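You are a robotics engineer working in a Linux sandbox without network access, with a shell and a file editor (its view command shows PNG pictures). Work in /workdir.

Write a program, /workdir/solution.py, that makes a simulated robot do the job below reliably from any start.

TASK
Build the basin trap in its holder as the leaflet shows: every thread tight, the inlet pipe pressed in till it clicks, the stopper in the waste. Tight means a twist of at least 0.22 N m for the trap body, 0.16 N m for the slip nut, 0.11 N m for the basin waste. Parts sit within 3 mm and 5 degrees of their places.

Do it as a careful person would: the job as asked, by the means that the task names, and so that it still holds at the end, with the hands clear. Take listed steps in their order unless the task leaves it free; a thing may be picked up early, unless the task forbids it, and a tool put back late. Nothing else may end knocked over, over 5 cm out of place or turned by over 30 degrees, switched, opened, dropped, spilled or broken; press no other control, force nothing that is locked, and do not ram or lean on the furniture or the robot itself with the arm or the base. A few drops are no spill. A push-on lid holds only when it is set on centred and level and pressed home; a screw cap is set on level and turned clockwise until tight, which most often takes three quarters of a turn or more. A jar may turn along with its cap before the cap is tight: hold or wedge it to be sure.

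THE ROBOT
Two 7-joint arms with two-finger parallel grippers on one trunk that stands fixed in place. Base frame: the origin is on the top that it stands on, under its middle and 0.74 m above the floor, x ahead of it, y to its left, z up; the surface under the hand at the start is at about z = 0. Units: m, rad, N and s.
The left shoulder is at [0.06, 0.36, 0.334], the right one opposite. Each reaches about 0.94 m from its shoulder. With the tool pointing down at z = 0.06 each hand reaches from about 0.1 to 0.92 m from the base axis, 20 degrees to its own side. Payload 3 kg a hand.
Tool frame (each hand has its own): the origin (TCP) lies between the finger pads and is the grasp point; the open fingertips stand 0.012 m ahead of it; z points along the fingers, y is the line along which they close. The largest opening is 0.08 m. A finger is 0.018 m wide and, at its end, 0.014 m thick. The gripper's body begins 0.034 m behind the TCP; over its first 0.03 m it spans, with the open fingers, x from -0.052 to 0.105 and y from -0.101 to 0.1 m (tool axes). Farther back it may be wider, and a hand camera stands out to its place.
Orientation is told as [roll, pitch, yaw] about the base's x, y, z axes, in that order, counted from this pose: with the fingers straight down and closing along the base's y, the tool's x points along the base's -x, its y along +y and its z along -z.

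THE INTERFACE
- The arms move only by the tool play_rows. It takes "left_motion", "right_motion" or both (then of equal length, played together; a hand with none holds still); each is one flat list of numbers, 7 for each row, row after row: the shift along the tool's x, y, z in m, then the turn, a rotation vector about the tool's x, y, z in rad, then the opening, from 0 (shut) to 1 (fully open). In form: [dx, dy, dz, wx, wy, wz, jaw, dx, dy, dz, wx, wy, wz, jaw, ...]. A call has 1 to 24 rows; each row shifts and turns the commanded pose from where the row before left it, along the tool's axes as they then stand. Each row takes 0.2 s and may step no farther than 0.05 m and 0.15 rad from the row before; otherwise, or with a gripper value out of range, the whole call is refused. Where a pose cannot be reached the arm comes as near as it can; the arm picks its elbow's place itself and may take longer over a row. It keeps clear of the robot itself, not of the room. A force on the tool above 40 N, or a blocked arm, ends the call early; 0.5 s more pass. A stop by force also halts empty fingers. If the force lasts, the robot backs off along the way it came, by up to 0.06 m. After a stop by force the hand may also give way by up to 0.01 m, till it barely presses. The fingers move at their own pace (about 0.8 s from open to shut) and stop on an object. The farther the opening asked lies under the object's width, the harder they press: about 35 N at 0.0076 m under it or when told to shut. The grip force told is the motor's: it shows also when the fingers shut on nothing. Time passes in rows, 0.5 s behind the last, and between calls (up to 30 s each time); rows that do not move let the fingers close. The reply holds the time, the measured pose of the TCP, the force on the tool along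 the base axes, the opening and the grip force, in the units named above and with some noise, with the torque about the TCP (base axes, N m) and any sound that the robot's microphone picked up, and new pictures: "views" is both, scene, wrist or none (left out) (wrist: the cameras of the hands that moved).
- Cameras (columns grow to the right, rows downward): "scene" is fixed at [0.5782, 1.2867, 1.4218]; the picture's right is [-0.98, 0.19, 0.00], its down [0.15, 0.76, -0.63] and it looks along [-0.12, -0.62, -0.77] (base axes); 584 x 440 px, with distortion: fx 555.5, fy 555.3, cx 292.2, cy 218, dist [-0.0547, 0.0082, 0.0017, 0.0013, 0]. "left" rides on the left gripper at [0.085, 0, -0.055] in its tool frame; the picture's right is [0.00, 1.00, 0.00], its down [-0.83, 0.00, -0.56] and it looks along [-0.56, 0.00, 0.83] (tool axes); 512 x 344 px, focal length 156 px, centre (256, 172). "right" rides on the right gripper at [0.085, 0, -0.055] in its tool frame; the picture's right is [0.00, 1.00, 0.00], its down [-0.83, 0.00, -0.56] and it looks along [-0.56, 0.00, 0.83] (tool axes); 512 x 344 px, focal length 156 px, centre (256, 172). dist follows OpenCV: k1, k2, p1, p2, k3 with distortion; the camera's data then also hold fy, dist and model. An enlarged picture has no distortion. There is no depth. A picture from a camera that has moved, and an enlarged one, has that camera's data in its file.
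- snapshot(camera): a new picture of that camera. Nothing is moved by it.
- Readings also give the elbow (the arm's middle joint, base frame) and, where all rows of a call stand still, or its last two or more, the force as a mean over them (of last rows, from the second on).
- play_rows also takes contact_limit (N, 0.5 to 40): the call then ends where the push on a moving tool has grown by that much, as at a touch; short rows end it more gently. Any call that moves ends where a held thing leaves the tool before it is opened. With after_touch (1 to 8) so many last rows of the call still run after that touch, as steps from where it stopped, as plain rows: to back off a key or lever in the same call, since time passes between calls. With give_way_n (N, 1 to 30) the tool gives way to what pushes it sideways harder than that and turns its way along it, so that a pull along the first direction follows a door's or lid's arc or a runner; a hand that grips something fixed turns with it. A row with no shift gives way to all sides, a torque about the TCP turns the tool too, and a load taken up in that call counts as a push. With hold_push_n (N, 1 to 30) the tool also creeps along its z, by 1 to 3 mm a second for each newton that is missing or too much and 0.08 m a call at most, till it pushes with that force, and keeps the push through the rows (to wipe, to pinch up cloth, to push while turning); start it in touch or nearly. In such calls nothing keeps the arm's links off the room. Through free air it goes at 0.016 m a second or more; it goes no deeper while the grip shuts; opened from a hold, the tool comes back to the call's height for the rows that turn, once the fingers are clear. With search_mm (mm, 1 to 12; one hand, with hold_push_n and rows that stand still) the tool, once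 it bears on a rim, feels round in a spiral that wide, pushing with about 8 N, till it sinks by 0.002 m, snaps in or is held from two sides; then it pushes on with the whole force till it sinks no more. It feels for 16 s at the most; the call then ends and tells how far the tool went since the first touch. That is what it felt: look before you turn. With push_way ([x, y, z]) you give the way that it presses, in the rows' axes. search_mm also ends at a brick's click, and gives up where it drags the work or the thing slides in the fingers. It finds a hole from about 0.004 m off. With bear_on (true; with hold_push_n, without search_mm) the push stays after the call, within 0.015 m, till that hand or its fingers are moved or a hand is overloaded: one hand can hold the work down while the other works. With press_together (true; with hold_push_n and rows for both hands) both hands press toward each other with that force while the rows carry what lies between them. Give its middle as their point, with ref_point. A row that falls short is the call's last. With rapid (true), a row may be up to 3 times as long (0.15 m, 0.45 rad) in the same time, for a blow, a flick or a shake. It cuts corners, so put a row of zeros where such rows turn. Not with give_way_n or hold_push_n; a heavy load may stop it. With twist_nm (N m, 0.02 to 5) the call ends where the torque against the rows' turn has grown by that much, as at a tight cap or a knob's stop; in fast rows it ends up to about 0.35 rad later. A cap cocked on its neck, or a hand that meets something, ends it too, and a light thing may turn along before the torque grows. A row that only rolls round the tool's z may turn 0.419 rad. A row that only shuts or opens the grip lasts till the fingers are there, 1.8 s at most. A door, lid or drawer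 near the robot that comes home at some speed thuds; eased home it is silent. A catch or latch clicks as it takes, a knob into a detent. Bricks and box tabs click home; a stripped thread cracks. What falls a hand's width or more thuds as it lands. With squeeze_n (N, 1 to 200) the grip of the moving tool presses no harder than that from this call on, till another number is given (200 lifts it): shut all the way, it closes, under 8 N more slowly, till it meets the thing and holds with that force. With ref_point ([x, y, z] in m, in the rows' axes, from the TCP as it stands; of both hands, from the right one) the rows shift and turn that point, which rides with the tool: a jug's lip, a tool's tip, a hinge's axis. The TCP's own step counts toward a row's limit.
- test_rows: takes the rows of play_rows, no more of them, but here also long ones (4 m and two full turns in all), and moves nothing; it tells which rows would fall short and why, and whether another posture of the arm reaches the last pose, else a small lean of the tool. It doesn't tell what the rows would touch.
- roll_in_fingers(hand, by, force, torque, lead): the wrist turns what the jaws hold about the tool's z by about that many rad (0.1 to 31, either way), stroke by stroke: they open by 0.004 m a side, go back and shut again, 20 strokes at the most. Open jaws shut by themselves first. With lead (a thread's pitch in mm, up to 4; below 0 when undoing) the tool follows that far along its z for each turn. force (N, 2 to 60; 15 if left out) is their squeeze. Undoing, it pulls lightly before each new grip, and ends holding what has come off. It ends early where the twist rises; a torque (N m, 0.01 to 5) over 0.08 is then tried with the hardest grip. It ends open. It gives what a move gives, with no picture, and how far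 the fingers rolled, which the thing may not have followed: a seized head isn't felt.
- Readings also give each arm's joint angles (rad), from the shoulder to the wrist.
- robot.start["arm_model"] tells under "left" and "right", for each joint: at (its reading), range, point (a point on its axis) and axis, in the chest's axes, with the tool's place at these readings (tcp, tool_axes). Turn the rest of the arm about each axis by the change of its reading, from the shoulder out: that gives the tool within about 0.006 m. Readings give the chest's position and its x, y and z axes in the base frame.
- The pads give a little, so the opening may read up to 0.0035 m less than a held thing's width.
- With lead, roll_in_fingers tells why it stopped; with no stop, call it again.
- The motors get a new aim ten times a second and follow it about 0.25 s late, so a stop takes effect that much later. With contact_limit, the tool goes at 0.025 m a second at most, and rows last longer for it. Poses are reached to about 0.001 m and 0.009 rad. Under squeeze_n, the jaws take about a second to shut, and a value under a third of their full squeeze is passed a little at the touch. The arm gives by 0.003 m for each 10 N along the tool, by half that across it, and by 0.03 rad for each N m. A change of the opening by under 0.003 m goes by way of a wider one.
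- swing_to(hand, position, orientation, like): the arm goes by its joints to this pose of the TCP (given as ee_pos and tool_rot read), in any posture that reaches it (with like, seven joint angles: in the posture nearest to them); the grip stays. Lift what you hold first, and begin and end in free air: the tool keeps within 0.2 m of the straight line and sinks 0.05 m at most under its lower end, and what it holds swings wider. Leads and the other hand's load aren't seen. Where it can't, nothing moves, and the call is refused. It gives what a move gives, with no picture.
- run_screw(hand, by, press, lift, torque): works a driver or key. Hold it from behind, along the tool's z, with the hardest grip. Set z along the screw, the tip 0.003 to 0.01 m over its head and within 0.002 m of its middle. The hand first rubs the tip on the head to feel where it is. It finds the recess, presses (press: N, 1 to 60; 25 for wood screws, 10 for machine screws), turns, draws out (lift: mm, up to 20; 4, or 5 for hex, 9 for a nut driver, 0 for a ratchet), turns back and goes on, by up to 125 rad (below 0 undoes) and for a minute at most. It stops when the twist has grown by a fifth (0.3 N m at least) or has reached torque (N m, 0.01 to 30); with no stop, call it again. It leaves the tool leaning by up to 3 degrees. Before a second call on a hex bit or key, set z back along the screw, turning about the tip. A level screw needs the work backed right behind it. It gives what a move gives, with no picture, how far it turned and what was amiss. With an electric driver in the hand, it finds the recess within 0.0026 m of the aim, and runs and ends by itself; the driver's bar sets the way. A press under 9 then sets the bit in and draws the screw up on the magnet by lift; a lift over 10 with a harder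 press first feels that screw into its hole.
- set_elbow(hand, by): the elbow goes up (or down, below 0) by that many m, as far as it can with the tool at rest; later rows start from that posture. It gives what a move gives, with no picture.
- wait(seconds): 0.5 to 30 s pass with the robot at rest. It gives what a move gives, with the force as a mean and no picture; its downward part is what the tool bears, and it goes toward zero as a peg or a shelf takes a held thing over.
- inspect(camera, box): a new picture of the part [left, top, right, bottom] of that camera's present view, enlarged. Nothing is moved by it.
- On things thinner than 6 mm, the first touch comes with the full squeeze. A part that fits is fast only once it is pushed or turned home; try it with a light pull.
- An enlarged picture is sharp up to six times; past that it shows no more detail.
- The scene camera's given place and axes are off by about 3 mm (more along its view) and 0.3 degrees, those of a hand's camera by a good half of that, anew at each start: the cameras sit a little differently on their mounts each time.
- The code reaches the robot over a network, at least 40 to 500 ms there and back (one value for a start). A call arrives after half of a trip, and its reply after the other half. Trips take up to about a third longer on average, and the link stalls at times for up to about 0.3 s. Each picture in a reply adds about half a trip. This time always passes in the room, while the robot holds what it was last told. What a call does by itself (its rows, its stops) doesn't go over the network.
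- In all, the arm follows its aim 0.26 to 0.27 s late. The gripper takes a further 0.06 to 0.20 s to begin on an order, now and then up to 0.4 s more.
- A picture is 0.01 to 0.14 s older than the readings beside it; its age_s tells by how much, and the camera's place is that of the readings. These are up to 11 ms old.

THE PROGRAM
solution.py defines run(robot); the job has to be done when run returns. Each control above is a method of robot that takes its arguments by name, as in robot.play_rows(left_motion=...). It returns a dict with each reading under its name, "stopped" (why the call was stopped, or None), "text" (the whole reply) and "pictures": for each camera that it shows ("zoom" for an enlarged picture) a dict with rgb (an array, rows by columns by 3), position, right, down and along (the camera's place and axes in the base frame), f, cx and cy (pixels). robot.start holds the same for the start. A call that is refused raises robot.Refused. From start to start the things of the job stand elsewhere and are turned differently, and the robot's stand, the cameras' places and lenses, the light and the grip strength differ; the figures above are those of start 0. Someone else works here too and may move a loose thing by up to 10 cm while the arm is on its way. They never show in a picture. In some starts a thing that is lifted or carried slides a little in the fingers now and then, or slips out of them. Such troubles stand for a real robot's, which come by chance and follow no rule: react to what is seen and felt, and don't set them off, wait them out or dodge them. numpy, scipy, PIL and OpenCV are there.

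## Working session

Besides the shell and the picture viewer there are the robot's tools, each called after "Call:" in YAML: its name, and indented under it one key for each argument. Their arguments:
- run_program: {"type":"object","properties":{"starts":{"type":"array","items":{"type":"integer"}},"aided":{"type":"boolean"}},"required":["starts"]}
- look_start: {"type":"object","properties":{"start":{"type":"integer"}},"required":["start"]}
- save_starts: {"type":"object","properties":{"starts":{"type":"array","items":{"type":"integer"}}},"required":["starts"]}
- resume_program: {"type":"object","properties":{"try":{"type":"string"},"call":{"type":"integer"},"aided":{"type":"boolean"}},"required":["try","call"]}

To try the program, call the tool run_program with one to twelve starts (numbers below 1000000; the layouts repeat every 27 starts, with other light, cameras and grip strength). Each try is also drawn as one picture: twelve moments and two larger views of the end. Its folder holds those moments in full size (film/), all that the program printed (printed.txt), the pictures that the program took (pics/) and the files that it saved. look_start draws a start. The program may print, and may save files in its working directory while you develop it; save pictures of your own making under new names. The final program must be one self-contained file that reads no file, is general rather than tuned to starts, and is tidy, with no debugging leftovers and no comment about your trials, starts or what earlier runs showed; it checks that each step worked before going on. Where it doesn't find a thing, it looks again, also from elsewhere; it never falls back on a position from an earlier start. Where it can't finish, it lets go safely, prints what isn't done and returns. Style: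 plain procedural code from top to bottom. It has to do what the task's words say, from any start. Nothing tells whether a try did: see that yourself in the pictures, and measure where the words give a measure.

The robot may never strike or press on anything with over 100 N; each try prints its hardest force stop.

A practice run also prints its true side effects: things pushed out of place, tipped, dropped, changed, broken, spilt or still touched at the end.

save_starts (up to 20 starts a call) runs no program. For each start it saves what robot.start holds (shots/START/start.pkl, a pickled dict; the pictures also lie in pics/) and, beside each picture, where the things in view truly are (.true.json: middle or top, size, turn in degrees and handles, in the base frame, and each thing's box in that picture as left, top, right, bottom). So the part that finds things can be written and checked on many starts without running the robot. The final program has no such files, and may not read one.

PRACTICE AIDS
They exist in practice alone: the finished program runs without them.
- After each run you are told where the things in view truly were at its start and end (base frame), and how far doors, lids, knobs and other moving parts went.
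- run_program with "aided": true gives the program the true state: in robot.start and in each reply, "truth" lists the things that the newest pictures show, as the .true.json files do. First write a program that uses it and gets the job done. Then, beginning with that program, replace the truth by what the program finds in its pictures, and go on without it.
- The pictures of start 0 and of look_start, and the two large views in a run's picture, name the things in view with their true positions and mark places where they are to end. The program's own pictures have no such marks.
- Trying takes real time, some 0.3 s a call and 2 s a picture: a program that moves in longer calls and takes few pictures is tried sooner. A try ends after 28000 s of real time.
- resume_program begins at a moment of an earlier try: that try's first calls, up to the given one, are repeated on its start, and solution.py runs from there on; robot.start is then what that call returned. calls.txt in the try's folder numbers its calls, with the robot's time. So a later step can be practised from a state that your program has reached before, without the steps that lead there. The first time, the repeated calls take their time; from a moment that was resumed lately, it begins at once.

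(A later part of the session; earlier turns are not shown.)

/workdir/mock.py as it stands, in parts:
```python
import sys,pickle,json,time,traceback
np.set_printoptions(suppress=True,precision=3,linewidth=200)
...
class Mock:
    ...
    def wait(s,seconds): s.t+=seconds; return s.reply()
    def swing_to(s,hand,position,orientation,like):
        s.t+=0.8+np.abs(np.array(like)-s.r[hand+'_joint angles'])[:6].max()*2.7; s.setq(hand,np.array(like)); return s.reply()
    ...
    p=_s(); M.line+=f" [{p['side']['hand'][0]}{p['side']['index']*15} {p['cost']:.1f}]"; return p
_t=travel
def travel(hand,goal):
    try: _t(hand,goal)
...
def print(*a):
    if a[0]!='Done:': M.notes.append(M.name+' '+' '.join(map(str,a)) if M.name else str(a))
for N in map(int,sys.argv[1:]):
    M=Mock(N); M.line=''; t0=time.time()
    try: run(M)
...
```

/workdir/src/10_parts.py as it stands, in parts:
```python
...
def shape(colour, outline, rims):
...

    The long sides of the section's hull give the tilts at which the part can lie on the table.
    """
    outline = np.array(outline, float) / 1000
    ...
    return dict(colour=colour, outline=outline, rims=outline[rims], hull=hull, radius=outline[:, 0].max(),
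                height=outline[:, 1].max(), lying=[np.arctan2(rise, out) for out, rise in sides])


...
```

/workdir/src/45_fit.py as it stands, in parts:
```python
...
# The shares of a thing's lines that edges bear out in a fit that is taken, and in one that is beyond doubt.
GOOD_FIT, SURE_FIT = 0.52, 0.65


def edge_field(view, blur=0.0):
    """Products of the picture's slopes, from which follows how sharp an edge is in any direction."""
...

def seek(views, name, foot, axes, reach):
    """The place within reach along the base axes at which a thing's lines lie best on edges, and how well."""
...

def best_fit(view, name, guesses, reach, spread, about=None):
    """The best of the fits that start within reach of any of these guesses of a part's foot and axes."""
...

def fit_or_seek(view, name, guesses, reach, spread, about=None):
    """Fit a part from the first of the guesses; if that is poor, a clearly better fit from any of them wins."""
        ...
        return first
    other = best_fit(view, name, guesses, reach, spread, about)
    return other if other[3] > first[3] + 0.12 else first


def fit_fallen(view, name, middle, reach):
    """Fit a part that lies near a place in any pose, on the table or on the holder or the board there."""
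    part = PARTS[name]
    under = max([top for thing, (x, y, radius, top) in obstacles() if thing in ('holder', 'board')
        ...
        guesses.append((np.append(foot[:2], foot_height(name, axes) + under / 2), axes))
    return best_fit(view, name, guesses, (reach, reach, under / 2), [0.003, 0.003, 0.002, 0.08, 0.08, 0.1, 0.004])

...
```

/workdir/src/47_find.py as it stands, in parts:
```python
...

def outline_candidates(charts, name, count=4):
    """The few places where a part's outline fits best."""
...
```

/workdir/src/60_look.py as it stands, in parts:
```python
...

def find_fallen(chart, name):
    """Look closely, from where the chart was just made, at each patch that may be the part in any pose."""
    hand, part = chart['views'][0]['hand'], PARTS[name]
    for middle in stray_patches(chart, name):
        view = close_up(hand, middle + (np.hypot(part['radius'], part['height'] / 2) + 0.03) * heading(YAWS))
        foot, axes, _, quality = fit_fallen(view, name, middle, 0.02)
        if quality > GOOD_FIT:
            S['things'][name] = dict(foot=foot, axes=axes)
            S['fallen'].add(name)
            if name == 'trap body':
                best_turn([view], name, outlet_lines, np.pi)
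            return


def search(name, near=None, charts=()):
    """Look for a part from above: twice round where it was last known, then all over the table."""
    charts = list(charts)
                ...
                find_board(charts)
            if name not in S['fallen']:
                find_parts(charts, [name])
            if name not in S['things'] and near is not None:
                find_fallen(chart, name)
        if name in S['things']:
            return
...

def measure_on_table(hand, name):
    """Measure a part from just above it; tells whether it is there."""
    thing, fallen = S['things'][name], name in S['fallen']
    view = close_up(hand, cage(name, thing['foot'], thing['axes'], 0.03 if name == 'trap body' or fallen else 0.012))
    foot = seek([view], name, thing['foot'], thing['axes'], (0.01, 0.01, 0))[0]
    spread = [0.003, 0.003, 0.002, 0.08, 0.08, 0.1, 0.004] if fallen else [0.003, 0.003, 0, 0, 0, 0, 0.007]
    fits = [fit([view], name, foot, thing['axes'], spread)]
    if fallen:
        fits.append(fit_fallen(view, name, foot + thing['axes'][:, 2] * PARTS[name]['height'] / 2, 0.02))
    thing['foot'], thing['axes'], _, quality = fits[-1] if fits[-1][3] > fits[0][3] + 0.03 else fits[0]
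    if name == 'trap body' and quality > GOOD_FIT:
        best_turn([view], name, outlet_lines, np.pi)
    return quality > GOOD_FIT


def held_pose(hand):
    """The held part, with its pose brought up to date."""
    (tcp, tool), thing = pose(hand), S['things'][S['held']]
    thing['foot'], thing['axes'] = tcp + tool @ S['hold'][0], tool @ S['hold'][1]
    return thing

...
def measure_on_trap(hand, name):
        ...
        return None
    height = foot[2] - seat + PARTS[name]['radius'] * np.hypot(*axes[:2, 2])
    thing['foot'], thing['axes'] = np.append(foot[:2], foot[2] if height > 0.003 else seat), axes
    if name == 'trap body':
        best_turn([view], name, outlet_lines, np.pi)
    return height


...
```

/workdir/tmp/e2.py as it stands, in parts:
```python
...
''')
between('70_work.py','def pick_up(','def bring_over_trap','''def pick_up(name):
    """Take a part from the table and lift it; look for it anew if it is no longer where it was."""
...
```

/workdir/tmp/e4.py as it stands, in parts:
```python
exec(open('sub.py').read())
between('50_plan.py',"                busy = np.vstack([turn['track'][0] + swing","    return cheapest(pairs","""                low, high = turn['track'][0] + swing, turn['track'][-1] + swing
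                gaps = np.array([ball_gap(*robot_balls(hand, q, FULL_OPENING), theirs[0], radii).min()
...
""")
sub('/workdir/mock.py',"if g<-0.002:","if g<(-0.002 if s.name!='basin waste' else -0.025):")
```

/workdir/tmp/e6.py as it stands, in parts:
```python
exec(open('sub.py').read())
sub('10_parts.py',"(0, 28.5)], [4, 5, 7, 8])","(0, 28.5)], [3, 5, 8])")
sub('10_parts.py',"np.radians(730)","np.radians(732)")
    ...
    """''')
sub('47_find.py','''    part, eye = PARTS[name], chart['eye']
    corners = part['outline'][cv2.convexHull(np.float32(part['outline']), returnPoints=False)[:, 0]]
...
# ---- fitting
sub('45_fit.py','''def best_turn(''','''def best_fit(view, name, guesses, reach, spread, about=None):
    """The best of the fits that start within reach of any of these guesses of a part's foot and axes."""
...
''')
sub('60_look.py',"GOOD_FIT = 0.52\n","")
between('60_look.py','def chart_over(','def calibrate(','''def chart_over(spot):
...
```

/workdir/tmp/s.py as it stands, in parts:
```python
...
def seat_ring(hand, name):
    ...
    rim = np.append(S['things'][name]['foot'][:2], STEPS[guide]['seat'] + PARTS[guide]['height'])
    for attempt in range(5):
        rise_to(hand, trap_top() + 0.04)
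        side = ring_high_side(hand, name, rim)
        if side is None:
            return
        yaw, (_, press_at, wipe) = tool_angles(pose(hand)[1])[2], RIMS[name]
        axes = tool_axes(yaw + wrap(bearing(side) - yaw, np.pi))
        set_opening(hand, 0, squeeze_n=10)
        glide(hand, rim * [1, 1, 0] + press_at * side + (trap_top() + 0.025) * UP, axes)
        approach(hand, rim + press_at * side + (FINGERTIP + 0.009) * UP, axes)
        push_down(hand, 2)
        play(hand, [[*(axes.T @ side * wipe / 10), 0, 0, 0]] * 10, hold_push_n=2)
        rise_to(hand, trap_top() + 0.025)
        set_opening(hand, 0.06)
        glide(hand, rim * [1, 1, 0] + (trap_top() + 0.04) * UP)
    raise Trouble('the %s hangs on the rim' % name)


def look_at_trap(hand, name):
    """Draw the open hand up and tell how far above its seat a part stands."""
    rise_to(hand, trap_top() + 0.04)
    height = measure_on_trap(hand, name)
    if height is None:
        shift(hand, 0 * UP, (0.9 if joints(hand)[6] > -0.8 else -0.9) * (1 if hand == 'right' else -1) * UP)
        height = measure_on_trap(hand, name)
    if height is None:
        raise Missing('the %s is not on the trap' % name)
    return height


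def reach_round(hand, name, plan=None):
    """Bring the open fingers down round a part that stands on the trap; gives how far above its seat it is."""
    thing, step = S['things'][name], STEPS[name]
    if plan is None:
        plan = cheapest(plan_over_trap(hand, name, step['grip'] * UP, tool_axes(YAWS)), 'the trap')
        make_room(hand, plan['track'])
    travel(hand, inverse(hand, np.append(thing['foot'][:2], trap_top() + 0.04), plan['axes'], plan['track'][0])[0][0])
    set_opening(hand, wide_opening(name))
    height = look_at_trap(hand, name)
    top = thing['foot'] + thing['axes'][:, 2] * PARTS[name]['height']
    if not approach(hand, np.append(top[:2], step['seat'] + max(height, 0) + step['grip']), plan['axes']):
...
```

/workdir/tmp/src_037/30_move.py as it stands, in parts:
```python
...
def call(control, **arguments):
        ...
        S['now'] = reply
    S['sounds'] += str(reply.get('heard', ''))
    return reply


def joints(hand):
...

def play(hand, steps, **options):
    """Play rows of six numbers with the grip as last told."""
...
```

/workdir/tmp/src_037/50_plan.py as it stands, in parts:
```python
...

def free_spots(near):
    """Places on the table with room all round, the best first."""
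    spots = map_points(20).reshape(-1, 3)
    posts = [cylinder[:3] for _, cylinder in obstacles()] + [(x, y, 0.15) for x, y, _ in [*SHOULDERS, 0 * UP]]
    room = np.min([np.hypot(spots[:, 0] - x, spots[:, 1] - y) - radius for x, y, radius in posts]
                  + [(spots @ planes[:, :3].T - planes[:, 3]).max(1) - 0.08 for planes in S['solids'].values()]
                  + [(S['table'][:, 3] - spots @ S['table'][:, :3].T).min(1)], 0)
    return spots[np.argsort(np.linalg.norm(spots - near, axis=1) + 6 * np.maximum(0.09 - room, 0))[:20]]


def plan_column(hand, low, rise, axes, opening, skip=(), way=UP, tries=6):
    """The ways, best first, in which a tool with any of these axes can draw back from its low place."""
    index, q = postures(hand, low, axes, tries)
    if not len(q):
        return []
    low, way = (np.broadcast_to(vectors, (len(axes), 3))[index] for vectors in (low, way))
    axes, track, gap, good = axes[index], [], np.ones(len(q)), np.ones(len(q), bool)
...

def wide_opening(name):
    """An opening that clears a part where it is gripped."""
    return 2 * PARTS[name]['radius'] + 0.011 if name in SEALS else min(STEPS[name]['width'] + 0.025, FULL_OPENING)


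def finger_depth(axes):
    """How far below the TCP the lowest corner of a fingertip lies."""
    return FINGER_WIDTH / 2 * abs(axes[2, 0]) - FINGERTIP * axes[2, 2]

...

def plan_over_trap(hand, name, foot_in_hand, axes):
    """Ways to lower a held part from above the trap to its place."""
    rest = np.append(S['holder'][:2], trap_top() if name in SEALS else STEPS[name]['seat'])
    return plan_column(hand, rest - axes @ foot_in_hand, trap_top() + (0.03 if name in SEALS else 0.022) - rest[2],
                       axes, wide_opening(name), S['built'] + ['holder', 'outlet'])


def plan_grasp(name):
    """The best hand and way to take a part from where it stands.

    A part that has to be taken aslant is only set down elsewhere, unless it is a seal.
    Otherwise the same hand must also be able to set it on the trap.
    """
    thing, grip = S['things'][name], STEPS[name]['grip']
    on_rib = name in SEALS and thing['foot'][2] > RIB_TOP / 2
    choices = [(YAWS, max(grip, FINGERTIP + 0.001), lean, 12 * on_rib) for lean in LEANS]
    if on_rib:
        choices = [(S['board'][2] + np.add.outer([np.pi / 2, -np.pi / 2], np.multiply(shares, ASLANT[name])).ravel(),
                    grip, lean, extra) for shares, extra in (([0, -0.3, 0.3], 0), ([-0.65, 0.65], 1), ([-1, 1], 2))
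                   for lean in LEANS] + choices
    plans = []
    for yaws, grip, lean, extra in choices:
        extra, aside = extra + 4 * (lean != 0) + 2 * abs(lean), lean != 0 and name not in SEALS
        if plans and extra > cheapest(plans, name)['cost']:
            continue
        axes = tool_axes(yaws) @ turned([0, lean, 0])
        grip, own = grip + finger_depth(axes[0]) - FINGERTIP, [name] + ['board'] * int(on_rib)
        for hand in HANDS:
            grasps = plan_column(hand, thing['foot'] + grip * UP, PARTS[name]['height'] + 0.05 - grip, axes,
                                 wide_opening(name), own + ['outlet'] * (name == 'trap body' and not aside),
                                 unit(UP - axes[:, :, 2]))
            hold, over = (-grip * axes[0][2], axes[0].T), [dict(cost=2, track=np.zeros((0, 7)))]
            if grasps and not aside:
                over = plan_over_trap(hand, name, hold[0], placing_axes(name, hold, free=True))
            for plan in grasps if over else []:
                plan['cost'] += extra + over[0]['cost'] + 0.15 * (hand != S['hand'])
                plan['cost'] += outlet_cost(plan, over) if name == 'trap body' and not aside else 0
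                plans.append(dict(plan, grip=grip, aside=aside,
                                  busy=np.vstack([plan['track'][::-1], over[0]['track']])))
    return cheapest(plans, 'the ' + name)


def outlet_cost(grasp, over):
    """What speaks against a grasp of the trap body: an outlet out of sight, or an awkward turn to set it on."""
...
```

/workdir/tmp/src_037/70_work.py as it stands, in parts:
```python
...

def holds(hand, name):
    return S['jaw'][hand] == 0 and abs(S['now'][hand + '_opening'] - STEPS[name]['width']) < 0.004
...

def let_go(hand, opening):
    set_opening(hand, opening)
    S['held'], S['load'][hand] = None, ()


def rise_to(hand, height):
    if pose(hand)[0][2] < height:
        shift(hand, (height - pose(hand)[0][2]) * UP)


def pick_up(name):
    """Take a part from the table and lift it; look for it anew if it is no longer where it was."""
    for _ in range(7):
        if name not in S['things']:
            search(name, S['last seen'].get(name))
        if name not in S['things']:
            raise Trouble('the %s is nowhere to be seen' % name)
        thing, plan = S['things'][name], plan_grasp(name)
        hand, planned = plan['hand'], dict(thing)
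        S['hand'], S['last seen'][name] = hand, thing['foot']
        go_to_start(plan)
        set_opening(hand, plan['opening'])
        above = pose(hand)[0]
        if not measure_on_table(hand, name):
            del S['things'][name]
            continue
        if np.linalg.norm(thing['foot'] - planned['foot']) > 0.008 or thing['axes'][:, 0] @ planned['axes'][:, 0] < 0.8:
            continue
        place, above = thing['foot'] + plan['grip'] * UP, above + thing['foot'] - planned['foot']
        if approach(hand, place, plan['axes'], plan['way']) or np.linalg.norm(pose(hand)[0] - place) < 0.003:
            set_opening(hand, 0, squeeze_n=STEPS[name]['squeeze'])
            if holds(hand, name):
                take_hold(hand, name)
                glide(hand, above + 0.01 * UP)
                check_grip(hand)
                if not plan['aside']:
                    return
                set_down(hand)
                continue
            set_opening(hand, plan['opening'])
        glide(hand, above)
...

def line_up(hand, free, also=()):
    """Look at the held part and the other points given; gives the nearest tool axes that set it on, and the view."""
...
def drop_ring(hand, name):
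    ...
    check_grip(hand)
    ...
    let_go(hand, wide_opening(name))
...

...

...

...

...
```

```bash
cd /workdir && cat > tmp/e7.py <<'EOF'
exec(open('/workdir/sub.py').read())
# ---- parts
sub('10_parts.py','''    The long sides of the section's hull give the tilts at which the part can lie on the table.
''','''    From the section follow the tilt at which the part tips over, and the tilts at which it can lie on the table.
''')
sub('10_parts.py','''                height=outline[:, 1].max(), lying=[np.arctan2(rise, out) for out, rise in sides])
''','''                height=outline[:, 1].max(), tipping=np.arctan2(outline[1, 0], outline[:, 1].mean()),
                lying=[np.arctan2(rise, out) for out, rise in sides])


def foot_height(name, axes):
    """How high the middle of a part's foot is when the part rests on the table with these axes."""
    radii, heights = PARTS[name]['hull'].T
    return (radii * np.hypot(*axes[:2, 2]) - heights * axes[2, 2]).max()
''')
# ---- moving
sub('30_move.py','''    S['sounds'] += str(reply.get('heard', ''))
''','''    S['sounds'] += str(reply.get('heard', ''))
    if S['held'] and 'left the tool' in str(reply.get('stopped')):
        raise Missing('the %s slipped from the fingers' % S['held'])
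''')
sub('30_move.py','''def play(hand, steps''','''def wrist_turn(hand):
    """The turn about the vertical that brings the last joint of a hand that points down to mid-range."""
    arm, q = S['arm'][hand], joints(hand)
    return (arm['range'][6].mean() - q[6]) * (forward(hand, q)[2][0, 6] @ arm['axes'][6])[2]


def play(hand, steps''')
sub('45_fit.py','''GOOD_FIT, SURE_FIT = 0.52, 0.65
''','''GOOD_FIT, SURE_FIT = 0.52, 0.65
# How far a fit may move a part that stands level, and one that may lie in any pose.
STANDING, FALLEN = [0.003, 0.003, 0, 0, 0, 0, 0.007], [0.003, 0.003, 0.002, 0.08, 0.08, 0.1, 0.004]
''')
sub('45_fit.py','''(reach, reach, under / 2), [0.003, 0.003, 0.002, 0.08, 0.08, 0.1, 0.004])''','''(reach, reach, under / 2), FALLEN)''')
sub('47_find.py','''def outline_candidates(''','''def stands_level(name):
    """Whether a part stands upright on the table, or a seal on its rib."""
    thing = S['things'][name]
    return thing['axes'][2, 2] > 0.997 and abs(thing['foot'][2] - rest_height(name, thing['foot'][None])[0]) < 0.004


def outline_candidates(''')
# ---- planning
between('50_plan.py','def free_spots','def plan_column','''def free_spots(near):
    """Some places on the table before the robot that have room all round, the best first."""
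    spots, best = map_points(10).reshape(-1, 3), []
    posts = [cylinder[:3] for _, cylinder in obstacles()] + [(x, y, 0.15) for x, y, _ in [*SHOULDERS, 0 * UP]]
    room = np.min([np.hypot(spots[:, 0] - x, spots[:, 1] - y) - radius for x, y, radius in posts]
                  + [(spots @ planes[:, :3].T - planes[:, 3]).max(1) - 0.08 for planes in S['solids'].values()]
                  + [(S['table'][:, 3] - spots @ S['table'][:, :3].T).min(1), spots[:, 0] - 0.1,
                     0.78 - np.linalg.norm(spots, axis=1)], 0)
    order = np.argsort(np.linalg.norm(spots - near, axis=1) + 6 * np.maximum(0.11 - room, 0))
    for spot in spots[order[room[order] > 0.06]]:
        if len(best) < 10 and all(np.linalg.norm(spot - other) > 0.055 for other in best):
            best.append(spot)
    return best


''')
between('50_plan.py','def wide_opening','def finger_depth','''def wide_opening(name):
    """An opening that clears a part where it is gripped, or anywhere if it has fallen."""
    if name in SEALS:
        return 2 * PARTS[name]['radius'] + 0.011
    return min((2 * PARTS[name]['radius'] if name in S['fallen'] else STEPS[name]['width']) + 0.025, FULL_OPENING)


''')
between('50_plan.py','def plan_over_trap','def outlet_cost','''def plan_over_trap(hand, name, foot_in_hand, axes):
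    """Ways, best first, to lower a held part from above the trap to its place; a thread wants room in the wrist."""
    rest = np.append(S['holder'][:2], trap_top() if name in SEALS else STEPS[name]['seat'])
    plans = plan_column(hand, rest - axes @ foot_in_hand, trap_top() + (0.03 if name in SEALS else 0.022) - rest[2],
                        axes, wide_opening(name), S['built'] + ['holder', 'outlet'])
    for plan in plans if STEPS[name]['twist'] else []:
        plan['cost'] += 0.15 * (plan['track'][0, 6] - S['arm'][hand]['range'][6].mean()) ** 2
    return sorted(plans, key=lambda plan: plan['cost'])


def plan_set_down(hand):
    """A way to set the held part on a free spot: upright, else tilted so that it falls upright, else lying."""
    name, (foot_in_hand, axes_in_hand) = S['held'], S['hold']
    part, spots = PARTS[name], free_spots(S['things'][name]['foot'] * [1, 1, 0])
    upright, lean = placing_axes(name, S['hold'], free=True), np.arctan2(axes_in_hand[0, 2], -axes_in_hand[2, 2])
    tilts = [share * part['tipping'] for share in (0, 0.3, 0.6, 0.85)]
    for tilt in tilts + sorted(lying + more for lying in part['lying'] for more in (0, 0.25, 0.5)):
        axes = upright @ turned([0, -np.copysign(tilt, lean), 0])
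        feet = foot_height(name, axes[0] @ axes_in_hand) * UP - axes @ axes_in_hand[:, 2] * [1, 1, 0] * part['height'] / 2
        plans = [dict(plan, cost=plan['cost'] + 0.25 * rank, foot=spot + feet[plan['index']], tilt=tilt)
                 for rank, spot in enumerate(spots)
                 for plan in plan_column(hand, spot + feet - axes @ foot_in_hand, 0.07, axes, wide_opening(name))]
        if plans:
            return nearest_plan(plans, 'the table')
    raise Trouble('there is no room to set the %s down' % name)


def level_grasps(name):
    """Ways to grip a part that stands level: tool axes, the TCP as seen from the part's foot, and a cost."""
    grip, on_rib = STEPS[name]['grip'], S['things'][name]['foot'][2] > RIB_TOP / 2
    choices = [(S['board'][2] + np.add.outer([np.pi / 2, -np.pi / 2], np.multiply(shares, ASLANT[name])).ravel(),
                grip, cost) for shares, cost in (([0, -0.3, 0.3], 0), ([-0.65, 0.65], 1), ([-1, 1], 2)) if on_rib]
    for yaws, grip, cost in choices + [(YAWS, max(grip, FINGERTIP + 0.001), 12 * on_rib)]:
        for lean in LEANS:
            axes = tool_axes(yaws) @ turned([0, lean, 0])
            yield axes, (grip + finger_depth(axes[0]) - FINGERTIP) * UP, cost + 4 * (lean != 0) + 2 * abs(lean)


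def fallen_grasps(name):
    """The same for a part in any pose: the fingers close across its axis, and lean so that they can stand it up."""
    foot, axis, height = S['things'][name]['foot'], S['things'][name]['axes'][:, 2], PARTS[name]['height']
    grip = np.clip(height - 0.034, 0.006, 0.018) if axis[2] < -0.33 else min(STEPS[name]['grip'], height - 0.004)
    yaws = bearing(axis) + YAWS[::2]
    for yaw in yaws[np.abs(heading(yaws + np.pi / 2) @ axis) < 0.1]:
        for lean in (0, 0.3, -0.3, -0.5, 0.6, 0.8, 1.0):
            axes = tool_axes(yaw) @ turned([0, lean, 0])
            release = np.arctan2(axis @ axes[:, 0], -axis @ axes[:, 2])
            cost = 4 * max(release - 0.9, -0.5 - release, 0) + 0.7 * abs(lean) + 0.5 * abs(release)
            if name in SEALS:
                yield axes[None], (finger_depth(axes) + 0.001) * UP, cost
                continue
            offset = grip * axis + max(finger_depth(axes) + 0.002 - foot[2] - grip * axis[2], 0) * UP
            yield from [(axes[None], offset, cost), (axes[None], offset + 0.006 * UP, cost + 0.5)]


def plan_grasp(name):
    """The best hand and way to take a part from where it is.

    A part that has fallen or has to be taken aslant is only set aside, unless it is a seal.
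    Otherwise the same hand must also be able to set it on the trap.
    """
    thing, level, plans = S['things'][name], stands_level(name), []
    for axes, offset, cost in sorted((level_grasps if level else fallen_grasps)(name), key=lambda choice: choice[2]):
        if plans and cost > cheapest(plans, name)['cost']:
            break
        aside = name not in SEALS and not (level and axes[0, 2, 2] < -0.999)
        own = [name] + ['board'] * (name in SEALS) + ['holder'] * (name in SEALS and not level)
        own += ['outlet'] * int(name == 'trap body' and (not aside or abs(thing['axes'][2, 2]) < 0.5))
        hold = -offset @ axes[0], axes[0].T @ thing['axes']
        for hand in HANDS:
            grasps = plan_column(hand, thing['foot'] + offset, foot_height(name, -thing['axes']) + 0.05 - offset[2],
                                 axes, wide_opening(name), own, unit(UP - axes[:, :, 2]), 6 if level else 12)
            over = [dict(cost=2, track=np.zeros((0, 7)))]
            if grasps and not aside:
                over = plan_over_trap(hand, name, hold[0], placing_axes(name, hold, free=True))
            for plan in grasps if over else []:
                plan['cost'] += cost + over[0]['cost'] + 0.15 * (hand != S['hand'])
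                plan['cost'] += outlet_cost(plan, over) if name == 'trap body' and not aside else 0
                plans.append(dict(plan, offset=offset, aside=aside, level=level,
                                  busy=np.vstack([plan['track'][::-1], over[0]['track']])))
    return cheapest(plans, 'the ' + name)


''')
# ---- looking
between('60_look.py','def measure_on_table','def held_pose','''def measure_on_table(hand, name):
    """Measure a part from just above it; tells whether it is there."""
    thing, fallen = S['things'][name], name in S['fallen']
    view = close_up(hand, cage(name, thing['foot'], thing['axes'], 0.03 if name == 'trap body' or fallen else 0.012))
    foot, axes = seek([view], name, thing['foot'], thing['axes'], (0.01, 0.01, 0))[0], thing['axes']
    if fallen:
        fits = [fit([view], name, foot, axes, FALLEN),
                fit_fallen(view, name, foot + axes[:, 2] * PARTS[name]['height'] / 2, 0.02)]
        foot, axes, _, quality = fits[int(fits[1][3] > fits[0][3] + 0.03)]
        thing.update(foot=foot, axes=axes)
        if stands_level(name):
            foot, axes = np.append(foot[:2], rest_height(name, foot[None])), turned(bearing(axes[:, 0]) * UP)
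    if stands_level(name):
        thing['foot'], thing['axes'], _, quality = fit([view], name, foot, axes, STANDING)
    if name == 'trap body' and quality > GOOD_FIT:
        best_turn([view], name, outlet_lines, np.pi)
    return quality > GOOD_FIT


''')
sub('60_look.py','''    height = foot[2] - seat + PARTS[name]['radius'] * np.hypot(*axes[:2, 2])
    thing['foot'], thing['axes'] = np.append(foot[:2], foot[2] if height > 0.003 else seat), axes
    if name == 'trap body':
        best_turn([view], name, outlet_lines, np.pi)
    return height
''','''    thing['foot'], thing['axes'] = np.append(foot[:2], max(foot[2], seat)), axes
    if name == 'trap body':
        best_turn([view], name, outlet_lines, np.pi)
    return foot[2] - seat + PARTS[name]['radius'] * np.hypot(*axes[:2, 2])
''')
# ---- work
between('70_work.py','def holds','def let_go','''def holds(hand):
    """Whether the shut fingers have something between them."""
    return S['jaw'][hand] == 0 and S['now'][hand + '_opening'] > 0.005


def grips_rightly(hand, name):
    return abs(S['now'][hand + '_opening'] - STEPS[name]['width']) < 0.004


def check_grip(hand):
    if not holds(hand):
        raise Missing('the %s slipped from the fingers' % S['held'])
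    if S['ready'] and not grips_rightly(hand, S['held']):
        S['ready'] = False
        raise Trouble('the %s has slid in the fingers' % S['held'])


def take_hold(hand, name, ready=True):
    """Note how a part that has just been gripped sits in the fingers, and whether it can go on the trap like that."""
    (tcp, tool), thing, part = pose(hand), S['things'][name], PARTS[name]
    foot, axes = tool.T @ (thing['foot'] - tcp), tool.T @ thing['axes']
    squared = turned(np.cross(axes[:, 2], unit(axes[:, 2] * [1, 0, 1])))
    foot, axes = squared @ foot, squared @ axes
    if name in SOFT_SEALS:
        axes = np.column_stack([np.cross([0, 1, 0], axes[:, 2]), [0, SQUASHED, 0], axes[:, 2]])
    S['held'], S['hold'], S['ready'] = name, (foot, axes), ready
    heights = np.linspace(min(part['height'] / 2, 0.6 * part['radius']), part['height'], 4)
    balls = [(height * UP, part['radius']) for height in heights]
    balls += [(np.array([0.04, 0, OUTLET_HEIGHT]), 0.025)] * (name == 'trap body')
    S['load'][hand] = [[*(foot + axes @ middle), radius] for middle, radius in balls]


''')
between('70_work.py','def let_go','def line_up','''def let_go(hand, opening):
    S['held'], S['load'][hand] = None, ()
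    set_opening(hand, opening)


def rise_to(hand, height):
    if pose(hand)[0][2] < height:
        shift(hand, (height - pose(hand)[0][2]) * UP)


def pick_up(name):
    """Take a part from the table and lift it; look for it anew if it is no longer where it was."""
    for _ in range(7):
        if name not in S['things']:
            search(name, S['last seen'].get(name))
        if name not in S['things']:
            raise Trouble('the %s is nowhere to be seen' % name)
        thing, plan = S['things'][name], plan_grasp(name)
        hand, planned = plan['hand'], dict(thing)
        S['hand'], S['last seen'][name] = hand, thing['foot']
        go_to_start(plan)
        set_opening(hand, plan['opening'])
        if not measure_on_table(hand, name):
            del S['things'][name]
            continue
        moved, turn = thing['foot'] - planned['foot'], thing['axes'].T @ planned['axes']
        if (np.linalg.norm(moved) > 0.008 or turn[2, 2] < 0.99 or stands_level(name) != plan['level']
                or name == 'trap body' and plan['level'] and turn[0, 0] < 0.8):
            continue
        place, above = thing['foot'] + plan['offset'], pose(hand)[0] + moved
        if approach(hand, place, plan['axes'], plan['way']) or np.linalg.norm(pose(hand)[0] - place) < 0.003:
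            set_opening(hand, 0, squeeze_n=STEPS[name]['squeeze'])
            if holds(hand) and (plan['aside'] or grips_rightly(hand, name)):
                take_hold(hand, name, not plan['aside'])
                S['fallen'].discard(name)
                glide(hand, above + 0.01 * UP)
                return check_grip(hand)
            set_opening(hand, plan['opening'])
        bar(place, plan['axes'])
        S['fallen'].add(name)
        glide(hand, above)
    raise Trouble('the %s cannot be gripped' % name)


def set_down(hand):
    """Set the held part on a free spot of the table, and draw the open hand up."""
    name, S['ready'] = S['held'], False
    S['fallen'].add(name)
    line_up(hand, True)
    plan = plan_set_down(hand)
    go_to_start(plan)
    check_grip(hand)
    above = pose(hand)[0]
    line_up(hand, True)
    place = plan['foot'] + 0.004 * UP - plan['axes'] @ S['hold'][0]
    if not approach(hand, place, plan['axes']) and pose(hand)[0][2] > place[2] + 0.015:
        bar(place, plan['axes'])
        glide(hand, above)
        raise Trouble('the %s is stopped above the table' % name)
    push_down(hand, 2)
    thing = held_pose(hand)
    if plan['tilt'] < PARTS[name]['tipping']:
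        thing.update(foot=thing['foot'] * [1, 1, 0], axes=turned(bearing(thing['axes'][:, 0]) * UP))
    let_go(hand, wide_opening(name))
    rise_to(hand, above[2])


''')
sub('70_work.py','''    set_opening(hand, 2 * PARTS[name]['radius'] + 0.004)
    let_go(hand, wide_opening(name))
''','''    let_go(hand, 2 * PARTS[name]['radius'] + 0.004)
    set_opening(hand, wide_opening(name))
''')
between('70_work.py','    for _ in range(5):\n        rise_to','def tighten_waste','''    for attempt in range(5):
        rise_to(hand, trap_top() + 0.025)
        yaw = tool_angles(pose(hand)[1])[2]
        glide(hand, np.append(rim[:2], trap_top() + 0.04), tool_axes(yaw))
        side = ring_high_side(hand, name, rim, 0.08 - 0.03 * attempt)
        if side is None:
            return
        axes = tool_axes(yaw + wrap(bearing(side) - yaw, np.pi))
        set_opening(hand, 0, squeeze_n=10)
        glide(hand, rim * [1, 1, 0] + press_at * side + (trap_top() + 0.025) * UP, axes)
        approach(hand, rim + press_at * side + (FINGERTIP + 0.009) * UP, axes)
        push_down(hand, 2)
        play(hand, [[*(axes.T @ side * wipe / 10), 0, 0, 0]] * 10, hold_push_n=2)
        rise_to(hand, trap_top() + 0.025)
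        set_opening(hand, 0.06)
    raise Trouble('the %s hangs on the rim' % name)


def look_at_trap(hand, name):
    """Draw the open hand up and tell how far above its seat a part stands."""
    rise_to(hand, trap_top() + 0.04)
    height = measure_on_trap(hand, name)
    if height is None:
        shift(hand, 0 * UP, np.copysign(0.9, wrist_turn(hand)) * UP)
        height = measure_on_trap(hand, name)
    if height is None:
        raise Missing('the %s is not on the trap' % name)
    return height


def reach_round(hand, name, plan=None):
    """Bring the open fingers down round a part that stands on the trap."""
    thing, grip = S['things'][name], STEPS[name]['grip']
    if plan is None:
        plan = nearest_plan(plan_over_trap(hand, name, -grip * TOOL_DOWN[2], tool_axes(YAWS)), 'the trap')
        make_room(hand, plan['track'])
    travel(hand, inverse(hand, np.append(thing['foot'][:2], trap_top() + 0.04), plan['axes'], plan['track'][0])[0][0])
    set_opening(hand, wide_opening(name))
    look_at_trap(hand, name)
    if not approach(hand, thing['foot'] + grip * thing['axes'][:, 2], plan['axes']):
        raise Trouble('the fingers do not get round the ' + name)


def take_off(hand, name):
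    """Grip the part that the fingers are round; if a light pull lifts it off the trap, it is held as if picked up."""
    thing = S['things'][name]
    set_opening(hand, 0, squeeze_n=STEPS[name]['squeeze'])
    if holds(hand) and not shift(hand, 0.008 * UP, stride=0.002, contact_limit=2)['stopped']:
        thing['foot'] = pose(hand)[0] - STEPS[name]['grip'] * thing['axes'][:, 2]
        S['built'].remove(name)
        take_hold(hand, name)


def roll(hand, angle, twist):
    """Turn what the fingers are round, following its thread; gives how far they rolled and what stopped them."""
    reply = call('roll_in_fingers', hand=hand, by=angle, force=25, torque=twist,
                 lead=float(np.sign(angle)) * THREAD_PITCH * 1000)
    S['jaw'][hand] = min(reply[hand + '_opening'] / FULL_OPENING, 1)
    return reply.get('fingers rolled', 0), reply['stopped']


def screw_in(hand, name):
    """Turn a part that stands on its thread till it is tight; one that binds early is taken off to be set on anew."""
    step, rolled, tight = STEPS[name], 0, False
    if not S['held']:
        reach_round(hand, name)
    S['held'], S['load'][hand] = None, ()
    axis, run = pose(hand)[0][:2], 2 * np.pi * (step['rest'] - step['seat']) / THREAD_PITCH
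    while not tight and rolled < (run + 1 if name == 'basin waste' else 2 * run):
        angle, stopped = roll(hand, run / 2 if rolled else 1.5, step['twist'])
        rolled, tight = rolled + max(angle, 1), 'torque asked' in str(stopped)
        if stopped and not tight:
            raise Trouble('the %s cannot be turned on: %s' % (name, stopped))
        if abs(joints(hand)[2]) > 0.5:
            call('set_elbow', hand=hand, by=0.2)
        yaw = tool_angles(pose(hand)[1])[2] + (0 if tight else wrist_turn(hand))
        glide(hand, np.append(axis, pose(hand)[0][2]), tool_axes(yaw))
    set_opening(hand, wide_opening(name))
    if not tight and name == 'basin waste':
        rise_to(hand, trap_top() + 0.04)
        hand, tight = tighten_waste(), True
    if not tight:
        raise Trouble('the %s does not come tight' % name)
    if look_at_trap(hand, name) > (0.0045 if rolled > 0.7 * run and name != 'basin waste' else 0.003):
        reach_round(hand, name)
        roll(hand, -rolled - 3, 1.0)
        take_off(hand, name)
        raise Trouble('the %s does not run down its thread' % name)


''')
between('70_work.py','def press_home','def begin','''def put_on(hand, name):
    """Bring the held part to the trap; the inlet pipe is pressed till it clicks, a threaded part stays in the hand."""
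    S['sounds'] = ''
    (drop_ring if name in SEALS else insert)(hand, name)
    for force in (10, 16, 22):
        if name == 'inlet pipe' and 'snap' not in S['sounds']:
            push_down(hand, force, rows=10)
    if S['held']:
        held_pose(hand)
        if not STEPS[name]['twist'] or pose(hand)[1][2, 2] > -0.999:
            let_go(hand, wide_opening(name))
    S['built'].append(name)


def secure(hand, name):
    """Check a part that is on the trap and do what it still needs; one that is not down is taken off again."""
    step = STEPS[name]
    if name in SEALS:
        return seat_ring(hand, name)
    if not S['held']:
        high = look_at_trap(hand, name) > step['rest'] - step['seat'] + 0.003
        if 'snap' not in S['sounds'] if name == 'inlet pipe' else high:
            reach_round(hand, name)
            take_off(hand, name)
            raise Trouble('the %s is not home' % name)
    if step['twist']:
        screw_in(hand, name)


def back_off(name, missing):
    """After a mishap, draw the hand up with what it still holds, and note where a lost part may be."""
    hand, socket = S['hand'], np.append(S['holder'][:2], 0)
    if S['held'] and (missing or not holds(hand)):
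        S['held'], S['last seen'][name] = None, held_pose(hand)['foot'] * [1, 1, 0]
        missing = np.linalg.norm(S['last seen'][name] - socket) > 0.02
        if not missing:
            S['things'][name] = dict(foot=socket + STEPS[name]['rest'] * UP, axes=np.eye(3))
            S['built'].append(name)
    if not S['held']:
        let_go(hand, wide_opening(name))
    if np.linalg.norm((pose(hand)[0] - socket)[:2]) < 0.06:
        rise_to(hand, trap_top() + (0.03 + STEPS[name]['grip'] if S['held'] else 0.04))
    if missing:
        S['things'].pop(name, None)
        S['fallen'].add(name)
        if name in S['built']:
            S['built'].remove(name)
            S['last seen'][name] = socket


def build_in(name):
    """Do one step of the leaflet, going on from wherever a mishap leaves it."""
    S['barred'] = []
    for _ in range(12):
        try:
            if name not in S['built']:
                if not S['held']:
                    pick_up(name)
                if not S['ready']:
                    set_down(S['hand'])
                    continue
                put_on(S['hand'], name)
            secure(S['hand'], name)
            S['things'][name]['foot'][2] = STEPS[name]['seat']
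            return
        except Trouble as trouble:
            print('Trying again:', trouble)
            back_off(name, isinstance(trouble, Missing))
    raise Trouble('the %s could not be built in' % name)


def give_up(hand):
    """Let go of a part that is still held: on a free spot, or failing that on whatever lies under it."""
    try:
        set_down(hand)
    except Trouble as trouble:
        print('Letting go where the hand is:', trouble)
        if S['held']:
            S['held'], height = None, held_pose(hand)['foot'][2]
            shift(hand, -height * UP, contact_limit=4)
        let_go(hand, FULL_OPENING)


''')
sub('70_work.py','''             barred=[], holder=None, board=None, table=None)''','''             fallen=set(), barred=[], ready=False, holder=None, board=None, table=None)''')
EOF
python3 tmp/e7.py && cat src/*.py > tmp/all.py && python3 -m pyflakes tmp/all.py; awk 'length>120{print FILENAME": "FNR": "length}' src/*.py
```

```text
src/50_plan.py: 115: 122
python3.13: No module named pyflakes
```

```bash
cd /workdir && cat > tmp/e8.py <<'EOF'
exec(open('/workdir/sub.py').read())
sub('70_work.py','-grip * TOOL_DOWN[2]','grip * UP')
sub('50_plan.py','''        feet = foot_height(name, axes[0] @ axes_in_hand) * UP - axes @ axes_in_hand[:, 2] * [1, 1, 0] * part['height'] / 2
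''','''        feet = -part['height'] / 2 * axes @ axes_in_hand[:, 2]
        feet[:, 2] = foot_height(name, axes[0] @ axes_in_hand)
''')
sub('50_plan.py','''        own = [name] + ['board'] * (name in SEALS) + ['holder'] * (name in SEALS and not level)
''','''        own = [name] + (['board'] if level else ['board', 'holder']) * int(name in SEALS and thing['foot'][2] > 0.005)
''')
sub('70_work.py','''                S['fallen'].discard(name)
''','')
sub('70_work.py','''    S['held'], S['hold'], S['ready'] = name, (foot, axes), ready
''','''    S['held'], S['hold'], S['ready'] = name, (foot, axes), ready
    S['fallen'].discard(name)
''')
sub('70_work.py','''        high = look_at_trap(hand, name) > step['rest'] - step['seat'] + 0.003
        if 'snap' not in S['sounds'] if name == 'inlet pipe' else high:
''','''        home = look_at_trap(hand, name) < step['rest'] - step['seat'] + 0.003
        if name == 'inlet pipe':
            home = 'snap' in S['sounds']
        if not home or step['twist'] and name in S['fallen']:
''')
sub('70_work.py','''        missing = np.linalg.norm(S['last seen'][name] - socket) > 0.02
''','''        S['fallen'].add(name)
        missing = np.linalg.norm(S['last seen'][name] - socket) > 0.02
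''')
sub('70_work.py','''    except Trouble as trouble:
        print('Letting go where the hand is:', trouble)
        if S['held']:
''','''    except (Trouble, S['robot'].Refused) as trouble:
        print('Letting go where the hand is:', trouble)
        if holds(hand):
''')
between('45_fit.py','def best_fit','def fit_or_seek','''def likely_fits(view, name, guesses, reach, spread, about=None):
    """Fits from the few most promising of these guesses of a part's foot and axes, each moved within reach."""
    sought = sorted(((*seek([view], name, *guess, reach), guess[1]) for guess in guesses), key=lambda one: -one[1])
    return [fit([view], name, foot, axes, spread, about=about) for foot, _, axes in sought[:8]]


''')
sub('45_fit.py','''    other = best_fit(view, name, guesses, reach, spread, about)
''','''    other = max(likely_fits(view, name, guesses, reach, spread, about), key=lambda one: one[3])
''')
sub('45_fit.py','''def fit_fallen(view, name, middle, reach):
    """Fit a part that lies near a place in any pose, on the table or on the holder or the board there."""
''','''def fit_fallen(view, name, middle, reach, known=()):
    """Fit a part that lies near a place in any pose, on the table or on the holder or the board there.

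    Of the fits, known ones included, that wins whose lines speak most for it.
    """
''')
sub('45_fit.py','''    return best_fit(view, name, guesses, (reach, reach, under / 2), FALLEN)
''','''    return max([*known, *likely_fits(view, name, guesses, (reach, reach, under / 2), FALLEN)],
               key=lambda one: (one[3] - 0.4) * len(seen_lines(view, name, *one[:2])[0]))
''')
sub('60_look.py','''        fits = [fit([view], name, foot, axes, FALLEN),
                fit_fallen(view, name, foot + axes[:, 2] * PARTS[name]['height'] / 2, 0.02)]
        foot, axes, _, quality = fits[int(fits[1][3] > fits[0][3] + 0.03)]
''','''        foot, axes, _, quality = fit_fallen(view, name, foot + axes[:, 2] * PARTS[name]['height'] / 2, 0.02,
                                            [fit([view], name, foot, axes, FALLEN)])
''')
between('60_look.py','def find_fallen','def search','''def find_fallen(chart, name):
    """Look closely, from where the chart was just made, at each patch that may be the part in any pose."""
    hand, part, best = chart['views'][0]['hand'], PARTS[name], GOOD_FIT
    for middle in stray_patches(chart, name):
        view = close_up(hand, middle + (np.hypot(part['radius'], part['height'] / 2) + 0.03) * heading(YAWS))
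        foot, axes, _, quality = fit_fallen(view, name, middle, 0.02)
        if quality > best:
            S['things'][name], best = dict(foot=foot, axes=axes), quality
            S['fallen'].add(name)
            if name == 'trap body':
                best_turn([view], name, outlet_lines, np.pi)
        if best > SURE_FIT:
            return


''')
sub('60_look.py','''            if name not in S['fallen']:
                find_parts(charts, [name])
            if name not in S['things'] and near is not None:
                find_fallen(chart, name)
''','''            if name in S['fallen']:
                find_fallen(chart, name)
            if name not in S['things']:
                find_parts(charts, [name])
            if name not in S['things'] and name not in S['fallen']:
                find_fallen(chart, name)
''')
# mock
sub('/workdir/mock.py','''def seek(views''','''def fit_or_seek(view,name,guesses,*a): return *guesses[0],np.zeros(6),.8
def fit_fallen(view,name,middle,reach,known): return known[0]
def seek(views''')
sub('/workdir/mock.py','''    def swing_to(''','''    def set_elbow(s,**k): return s.reply()
    def swing_to(''')
sub('/workdir/mock.py','''_t=travel
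''','''FALL=os.environ.get('F'); _po=put_on; _sd=plan_set_down
def plan_set_down(hand):
    p=_sd(hand); M.line+=f"/t{np.degrees(p['tilt']):.0f}c{p['cost']:.0f}"; return p
def put_on(hand,name):
    if FALL and name not in M.dropped:
        M.dropped.add(name); R=np.random.default_rng(N*20+len(M.dropped)); here=held_pose(hand)['foot']; del S['things'][name]; S['held']=None; S['load'][hand]=(); let_go(hand,.08)
        t=(PARTS[name]['lying'] or [0])[R.integers(max(len(PARTS[name]['lying']),1))] if R.random()<.8 or name in SEALS else np.pi
        if name in('trap body','dip pipe') and t<3: t=min(PARTS[name]['lying'])
        for _ in range(200):
            mid=here*[1,1,0]+R.normal(size=3)*[.05,.05,0]
            if min(np.hypot(mid[0]-x,mid[1]-y)-r for _,(x,y,r,_) in obstacles())>max(PARTS[name]['radius'],PARTS[name]['height']/2): break
        ax=turned(R.uniform(0,7)*UP)@turned([0,t,0]); f=mid-ax[:,2]*PARTS[name]['height']/2; f[2]=foot_height(name,ax); S['things'][name]=dict(foot=f,axes=ax); S['fallen'].add(name)
        M.line+=f" <{name.split()[-1]}{np.degrees(t):.0f}>"; raise Trouble('')
    _po(hand,name)
_t=travel
''')
sub('/workdir/mock.py',"import sys,pickle","import os,sys,pickle")
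sub('/workdir/mock.py',"M=Mock(N); M.line=''","M=Mock(N); M.dropped=set(); M.line=''")
sub('/workdir/mock.py',"if a[0]!='Done:':","if a[0]!='Done:' and str(a[-1]):")
EOF
python3 tmp/e8.py; nproc; cat src/*.py mock.py > tmp/m.py; (OMP_NUM_THREADS=1 python3 tmp/m.py 0 & OMP_NUM_THREADS=1 F=1 python3 tmp/m.py 1 & wait) 2>&1 | cut -c1-1200
```

```text
2
0 t=654 cpu=66  l1.0 l0.9 l3.4 l1.1 r0.9 l3.3 l4.3 r8.0L6/t0c2 r0.7 l2.8 l8.0L6/t0c1 r0.9 [l195 1.7] l2.8 ['no truth slip nut', 'no truth waste stopper']
1 t=153 cpu=71  l1.1 <cup66> r3.4L3/t0c1 l0.9 r1.8 <catcher90> ['hair catcher Trying again: no arm can reach the hair catcher', 'hair catcher Stopped: the hair catcher could not be built in. Not done: hair catcher, cup seal, trap body, dip pipe, neck seal, slip nut, inlet pipe, waste washer, basin waste, waste stopper.']
```

```bash
cd /workdir && cat tmp/dbg.py; cat > tmp/fall.py <<'EOF'
import glob,sys
src=''.join(open(f).read() for f in sorted(glob.glob('/workdir/src/*.py')))+open('/workdir/mock.py').read().split('for N in map')[0]
exec(src)
def setup(n,upto):
    global M,N
    N=n; M=Mock(n); M.line=''; M.dropped=set(); begin(M); survey()
    for nm in STEPS:
        if nm==upto: break
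        S['things'][nm]=dict(foot=np.append(S['holder'][:2],STEPS[nm]['seat']),axes=turned(UP*bearing(S['table'][3]))); S['built'].append(nm)
def drop(name,R):
    here=S['things'].pop(name)['foot']; t=min(PARTS[name]['lying'] or [0]) if name!='trap cup' or R.random()<.5 else np.pi/2
    share=R.uniform(-1,1); here=here*[1,1,0]+max(share,0)*(np.append(S['holder'][:2],0)-here*[1,1,0])
    for _ in range(500):
        mid=here+R.normal(size=3)*[.05,.05,0]
        if min([np.hypot(mid[0]-x,mid[1]-y)-r for nm,(x,y,r,_) in obstacles()]+[np.hypot(mid[0]-x,mid[1]-y)-.1 for x,y,_ in SHOULDERS])>max(PARTS[name]['radius'],PARTS[name]['height']/2): break
    ax=turned(R.uniform(0,7)*UP)@turned([0,t,0]); f=mid-ax[:,2]*PARTS[name]['height']/2; f[2]=foot_height(name,ax); S['things'][name]=dict(foot=f,axes=ax); S['fallen'].add(name); return mid
if __name__=='__main__':
    ok=tot=0
    for n in map(int,sys.argv[1:]):
        R=np.random.default_rng(n); line=''
        for name in STEPS:
            if name in SEALS: continue
            setup(n,name); mid=drop(name,R); tot+=1
            try: p=plan_grasp(name); ok+=1; line+=f" {p['cost']:.0f}"
            except Trouble:
                near=min((np.hypot(mid[0]-x,mid[1]-y),nm,top) for nm,(x,y,r,top) in obstacles() if nm!=name and top>.03)
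                line+=f" [{name.split()[-1]} {mid[:2].round(2)} y{np.degrees(bearing(S['things'][name]['axes'][:,2])):.0f} {near[1].split()[-1]}{near[0]:.2f}]"
        _p(n,line,flush=True)
    _p(ok,tot)
EOF
(OMP_NUM_THREADS=1 python3 tmp/fall.py 0 1 2 3 4 5 6 7 8 9 > tmp/o1 & OMP_NUM_THREADS=1 python3 tmp/fall.py 10 11 12 13 14 15 16 17 18 19 > tmp/o2; wait) 2>&1; cat tmp/o1 tmp/o2
```

```text
import sys,glob
src=''.join(open(f).read() for f in sorted(glob.glob('/workdir/src/*.py')))+open('/workdir/mock.py').read().split('for N in map')[0]
exec(src)
def setup(n):
    global N,M
    N=n; M=Mock(n); M.line=''; begin(M); survey()
def why(hand,q,opening,skip=(),load=(),alone=True):
    middles, radii = robot_balls(hand, q, opening, load); body=slice(len(LINK_BALLS), len(LINK_BALLS) + len(HAND_BALLS)); other=other_hand(hand)
    theirs, their_radii = robot_balls(other, joints(other), FULL_OPENING, S['load'][other])
    if alone: theirs, their_radii = SHOULDERS[None, [HANDS.index(other)]], np.array([0.058])
    g=dict(other=2 * (ball_gap(middles, radii, theirs[0], their_radii) - ARM_GAP),self=ball_gap(middles[:, 19:], radii[19:], middles[:, :9], radii[:9]) - 0.01,table=2 * ((middles[:, 9:body.stop, 2] - radii[9:body.stop]).min(1) - 0.005))
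    middles, radii = middles[:, 9:], radii[9:]
    g['stand']=ball_gap(middles, radii, STAND_BALLS[:, :3], STAND_BALLS[:, 3]) - 0.005
    g['guard']=np.min([3 * cylinder_gap(middles, radii, x, y, *FOOT_GUARD) for x, y, _ in SHOULDERS],0)
    for name,c in obstacles():
        if name not in skip: g[name]=np.minimum(g.get(name,1),cylinder_gap(middles, radii, *c))
    for k,planes in S['solids'].items(): g[k]=((middles @ planes[:, :3].T - planes[:, 3]).max(-1) - radii).min(1)
    return g
def table(name,lean=0,yaws=YAWS,skip=()):
    t=S['things'][name]; axes=tool_axes(yaws)@turned([0,lean,0]); grip=STEPS[name]['grip']+finger_depth(axes[0])-FINGERTIP
    for hand in HANDS:
        idx,q=postures(hand,t['foot']+grip*UP,axes)
        if not len(q): _p(hand,'no IK'); continue
        g=why(hand,q,wide_opening(name),[name,*skip]); m=np.min(list(g.values()),0); aw=awkwardness(hand,q); out=[]
        for i in sorted(set(idx)):
            j=np.where(idx==i)[0]; j=j[np.argmax(m[j]-.001*aw[j])]; k=min(g,key=lambda k:g[k][j]); out.append((m[j],f'{np.degrees(yaws[i]):.0f}:{k}={m[j]*1000:.0f} aw{aw[j]:.1f}'))
        _p(name,t['foot'],lean,hand,[o for _,o in sorted(out)[::-1][:4]])
0  5 9 5 [pipe [0.39 0.  ] y12 outlet0.14] 5 4 9 10
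1  8 7 5 5 8 9 7 [stopper [ 0.23 -0.03] y-101 waste0.11]
2  5 6 5 5 6 3 [waste [0.28 0.05] y-14 outlet0.08] 8
3  [cup [0.4  0.35] y174 outlet0.08] 6 6 5 8 8 3 10
4  5 6 [body [ 0.46 -0.03] y71 seal0.14] 7 6 3 4 8
5  7 6 5 10 5 4 [waste [ 0.17 -0.22] y130 outlet0.37] [stopper [0.36 0.04] y-157 outlet0.09]
6  11 [catcher [0.23 0.21] y26 cup0.12] 8 7 6 5 7 14
7  6 [catcher [0.45 0.09] y16 cup0.12] 5 5 5 [pipe [0.05 0.12] y-30 waste0.20] 5 14
8  4 11 5 [pipe [0.5 0.1] y-46 seal0.16] 9 [pipe [0.24 0.02] y-73 outlet0.13] 5 [stopper [ 0.37 -0.01] y9 outlet0.14]
9  4 [catcher [0.24 0.25] y-27 cup0.22] 11 7 7 6 3 [stopper [0.26 0.17] y133 waste0.15]
65 80
10  5 8 5 13 [nut [0.2  0.07] y134 pipe0.05] 6 [waste [0.52 0.09] y-24 seal0.18] 9
11  6 7 5 [pipe [ 0.3  -0.17] y94 pipe0.08] 7 3 5 10
12  5 9 7 5 6 5 7 10
13  13 10 10 7 6 11 7 11
14  6 [catcher [0.64 0.13] y-65 body0.21] 5 9 5 9 [waste [0.17 0.04] y62 outlet0.08] 8
15  7 6 7 14 5 5 3 11
16  6 13 10 [pipe [ 0.28 -0.09] y30 pipe0.10] [nut [0.3  0.56] y11 seal0.51] 5 4 12
17  6 9 5 8 8 [pipe [ 0.08 -0.21] y4 waste0.30] [waste [0.09 0.05] y-112 outlet0.16] [stopper [0.15 0.08] y140 outlet0.10]
18  5 6 16 5 9 7 4 8
19  4 [catcher [0.18 0.08] y-150 waste0.07] 7 6 8 5 6 8
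69 80
```

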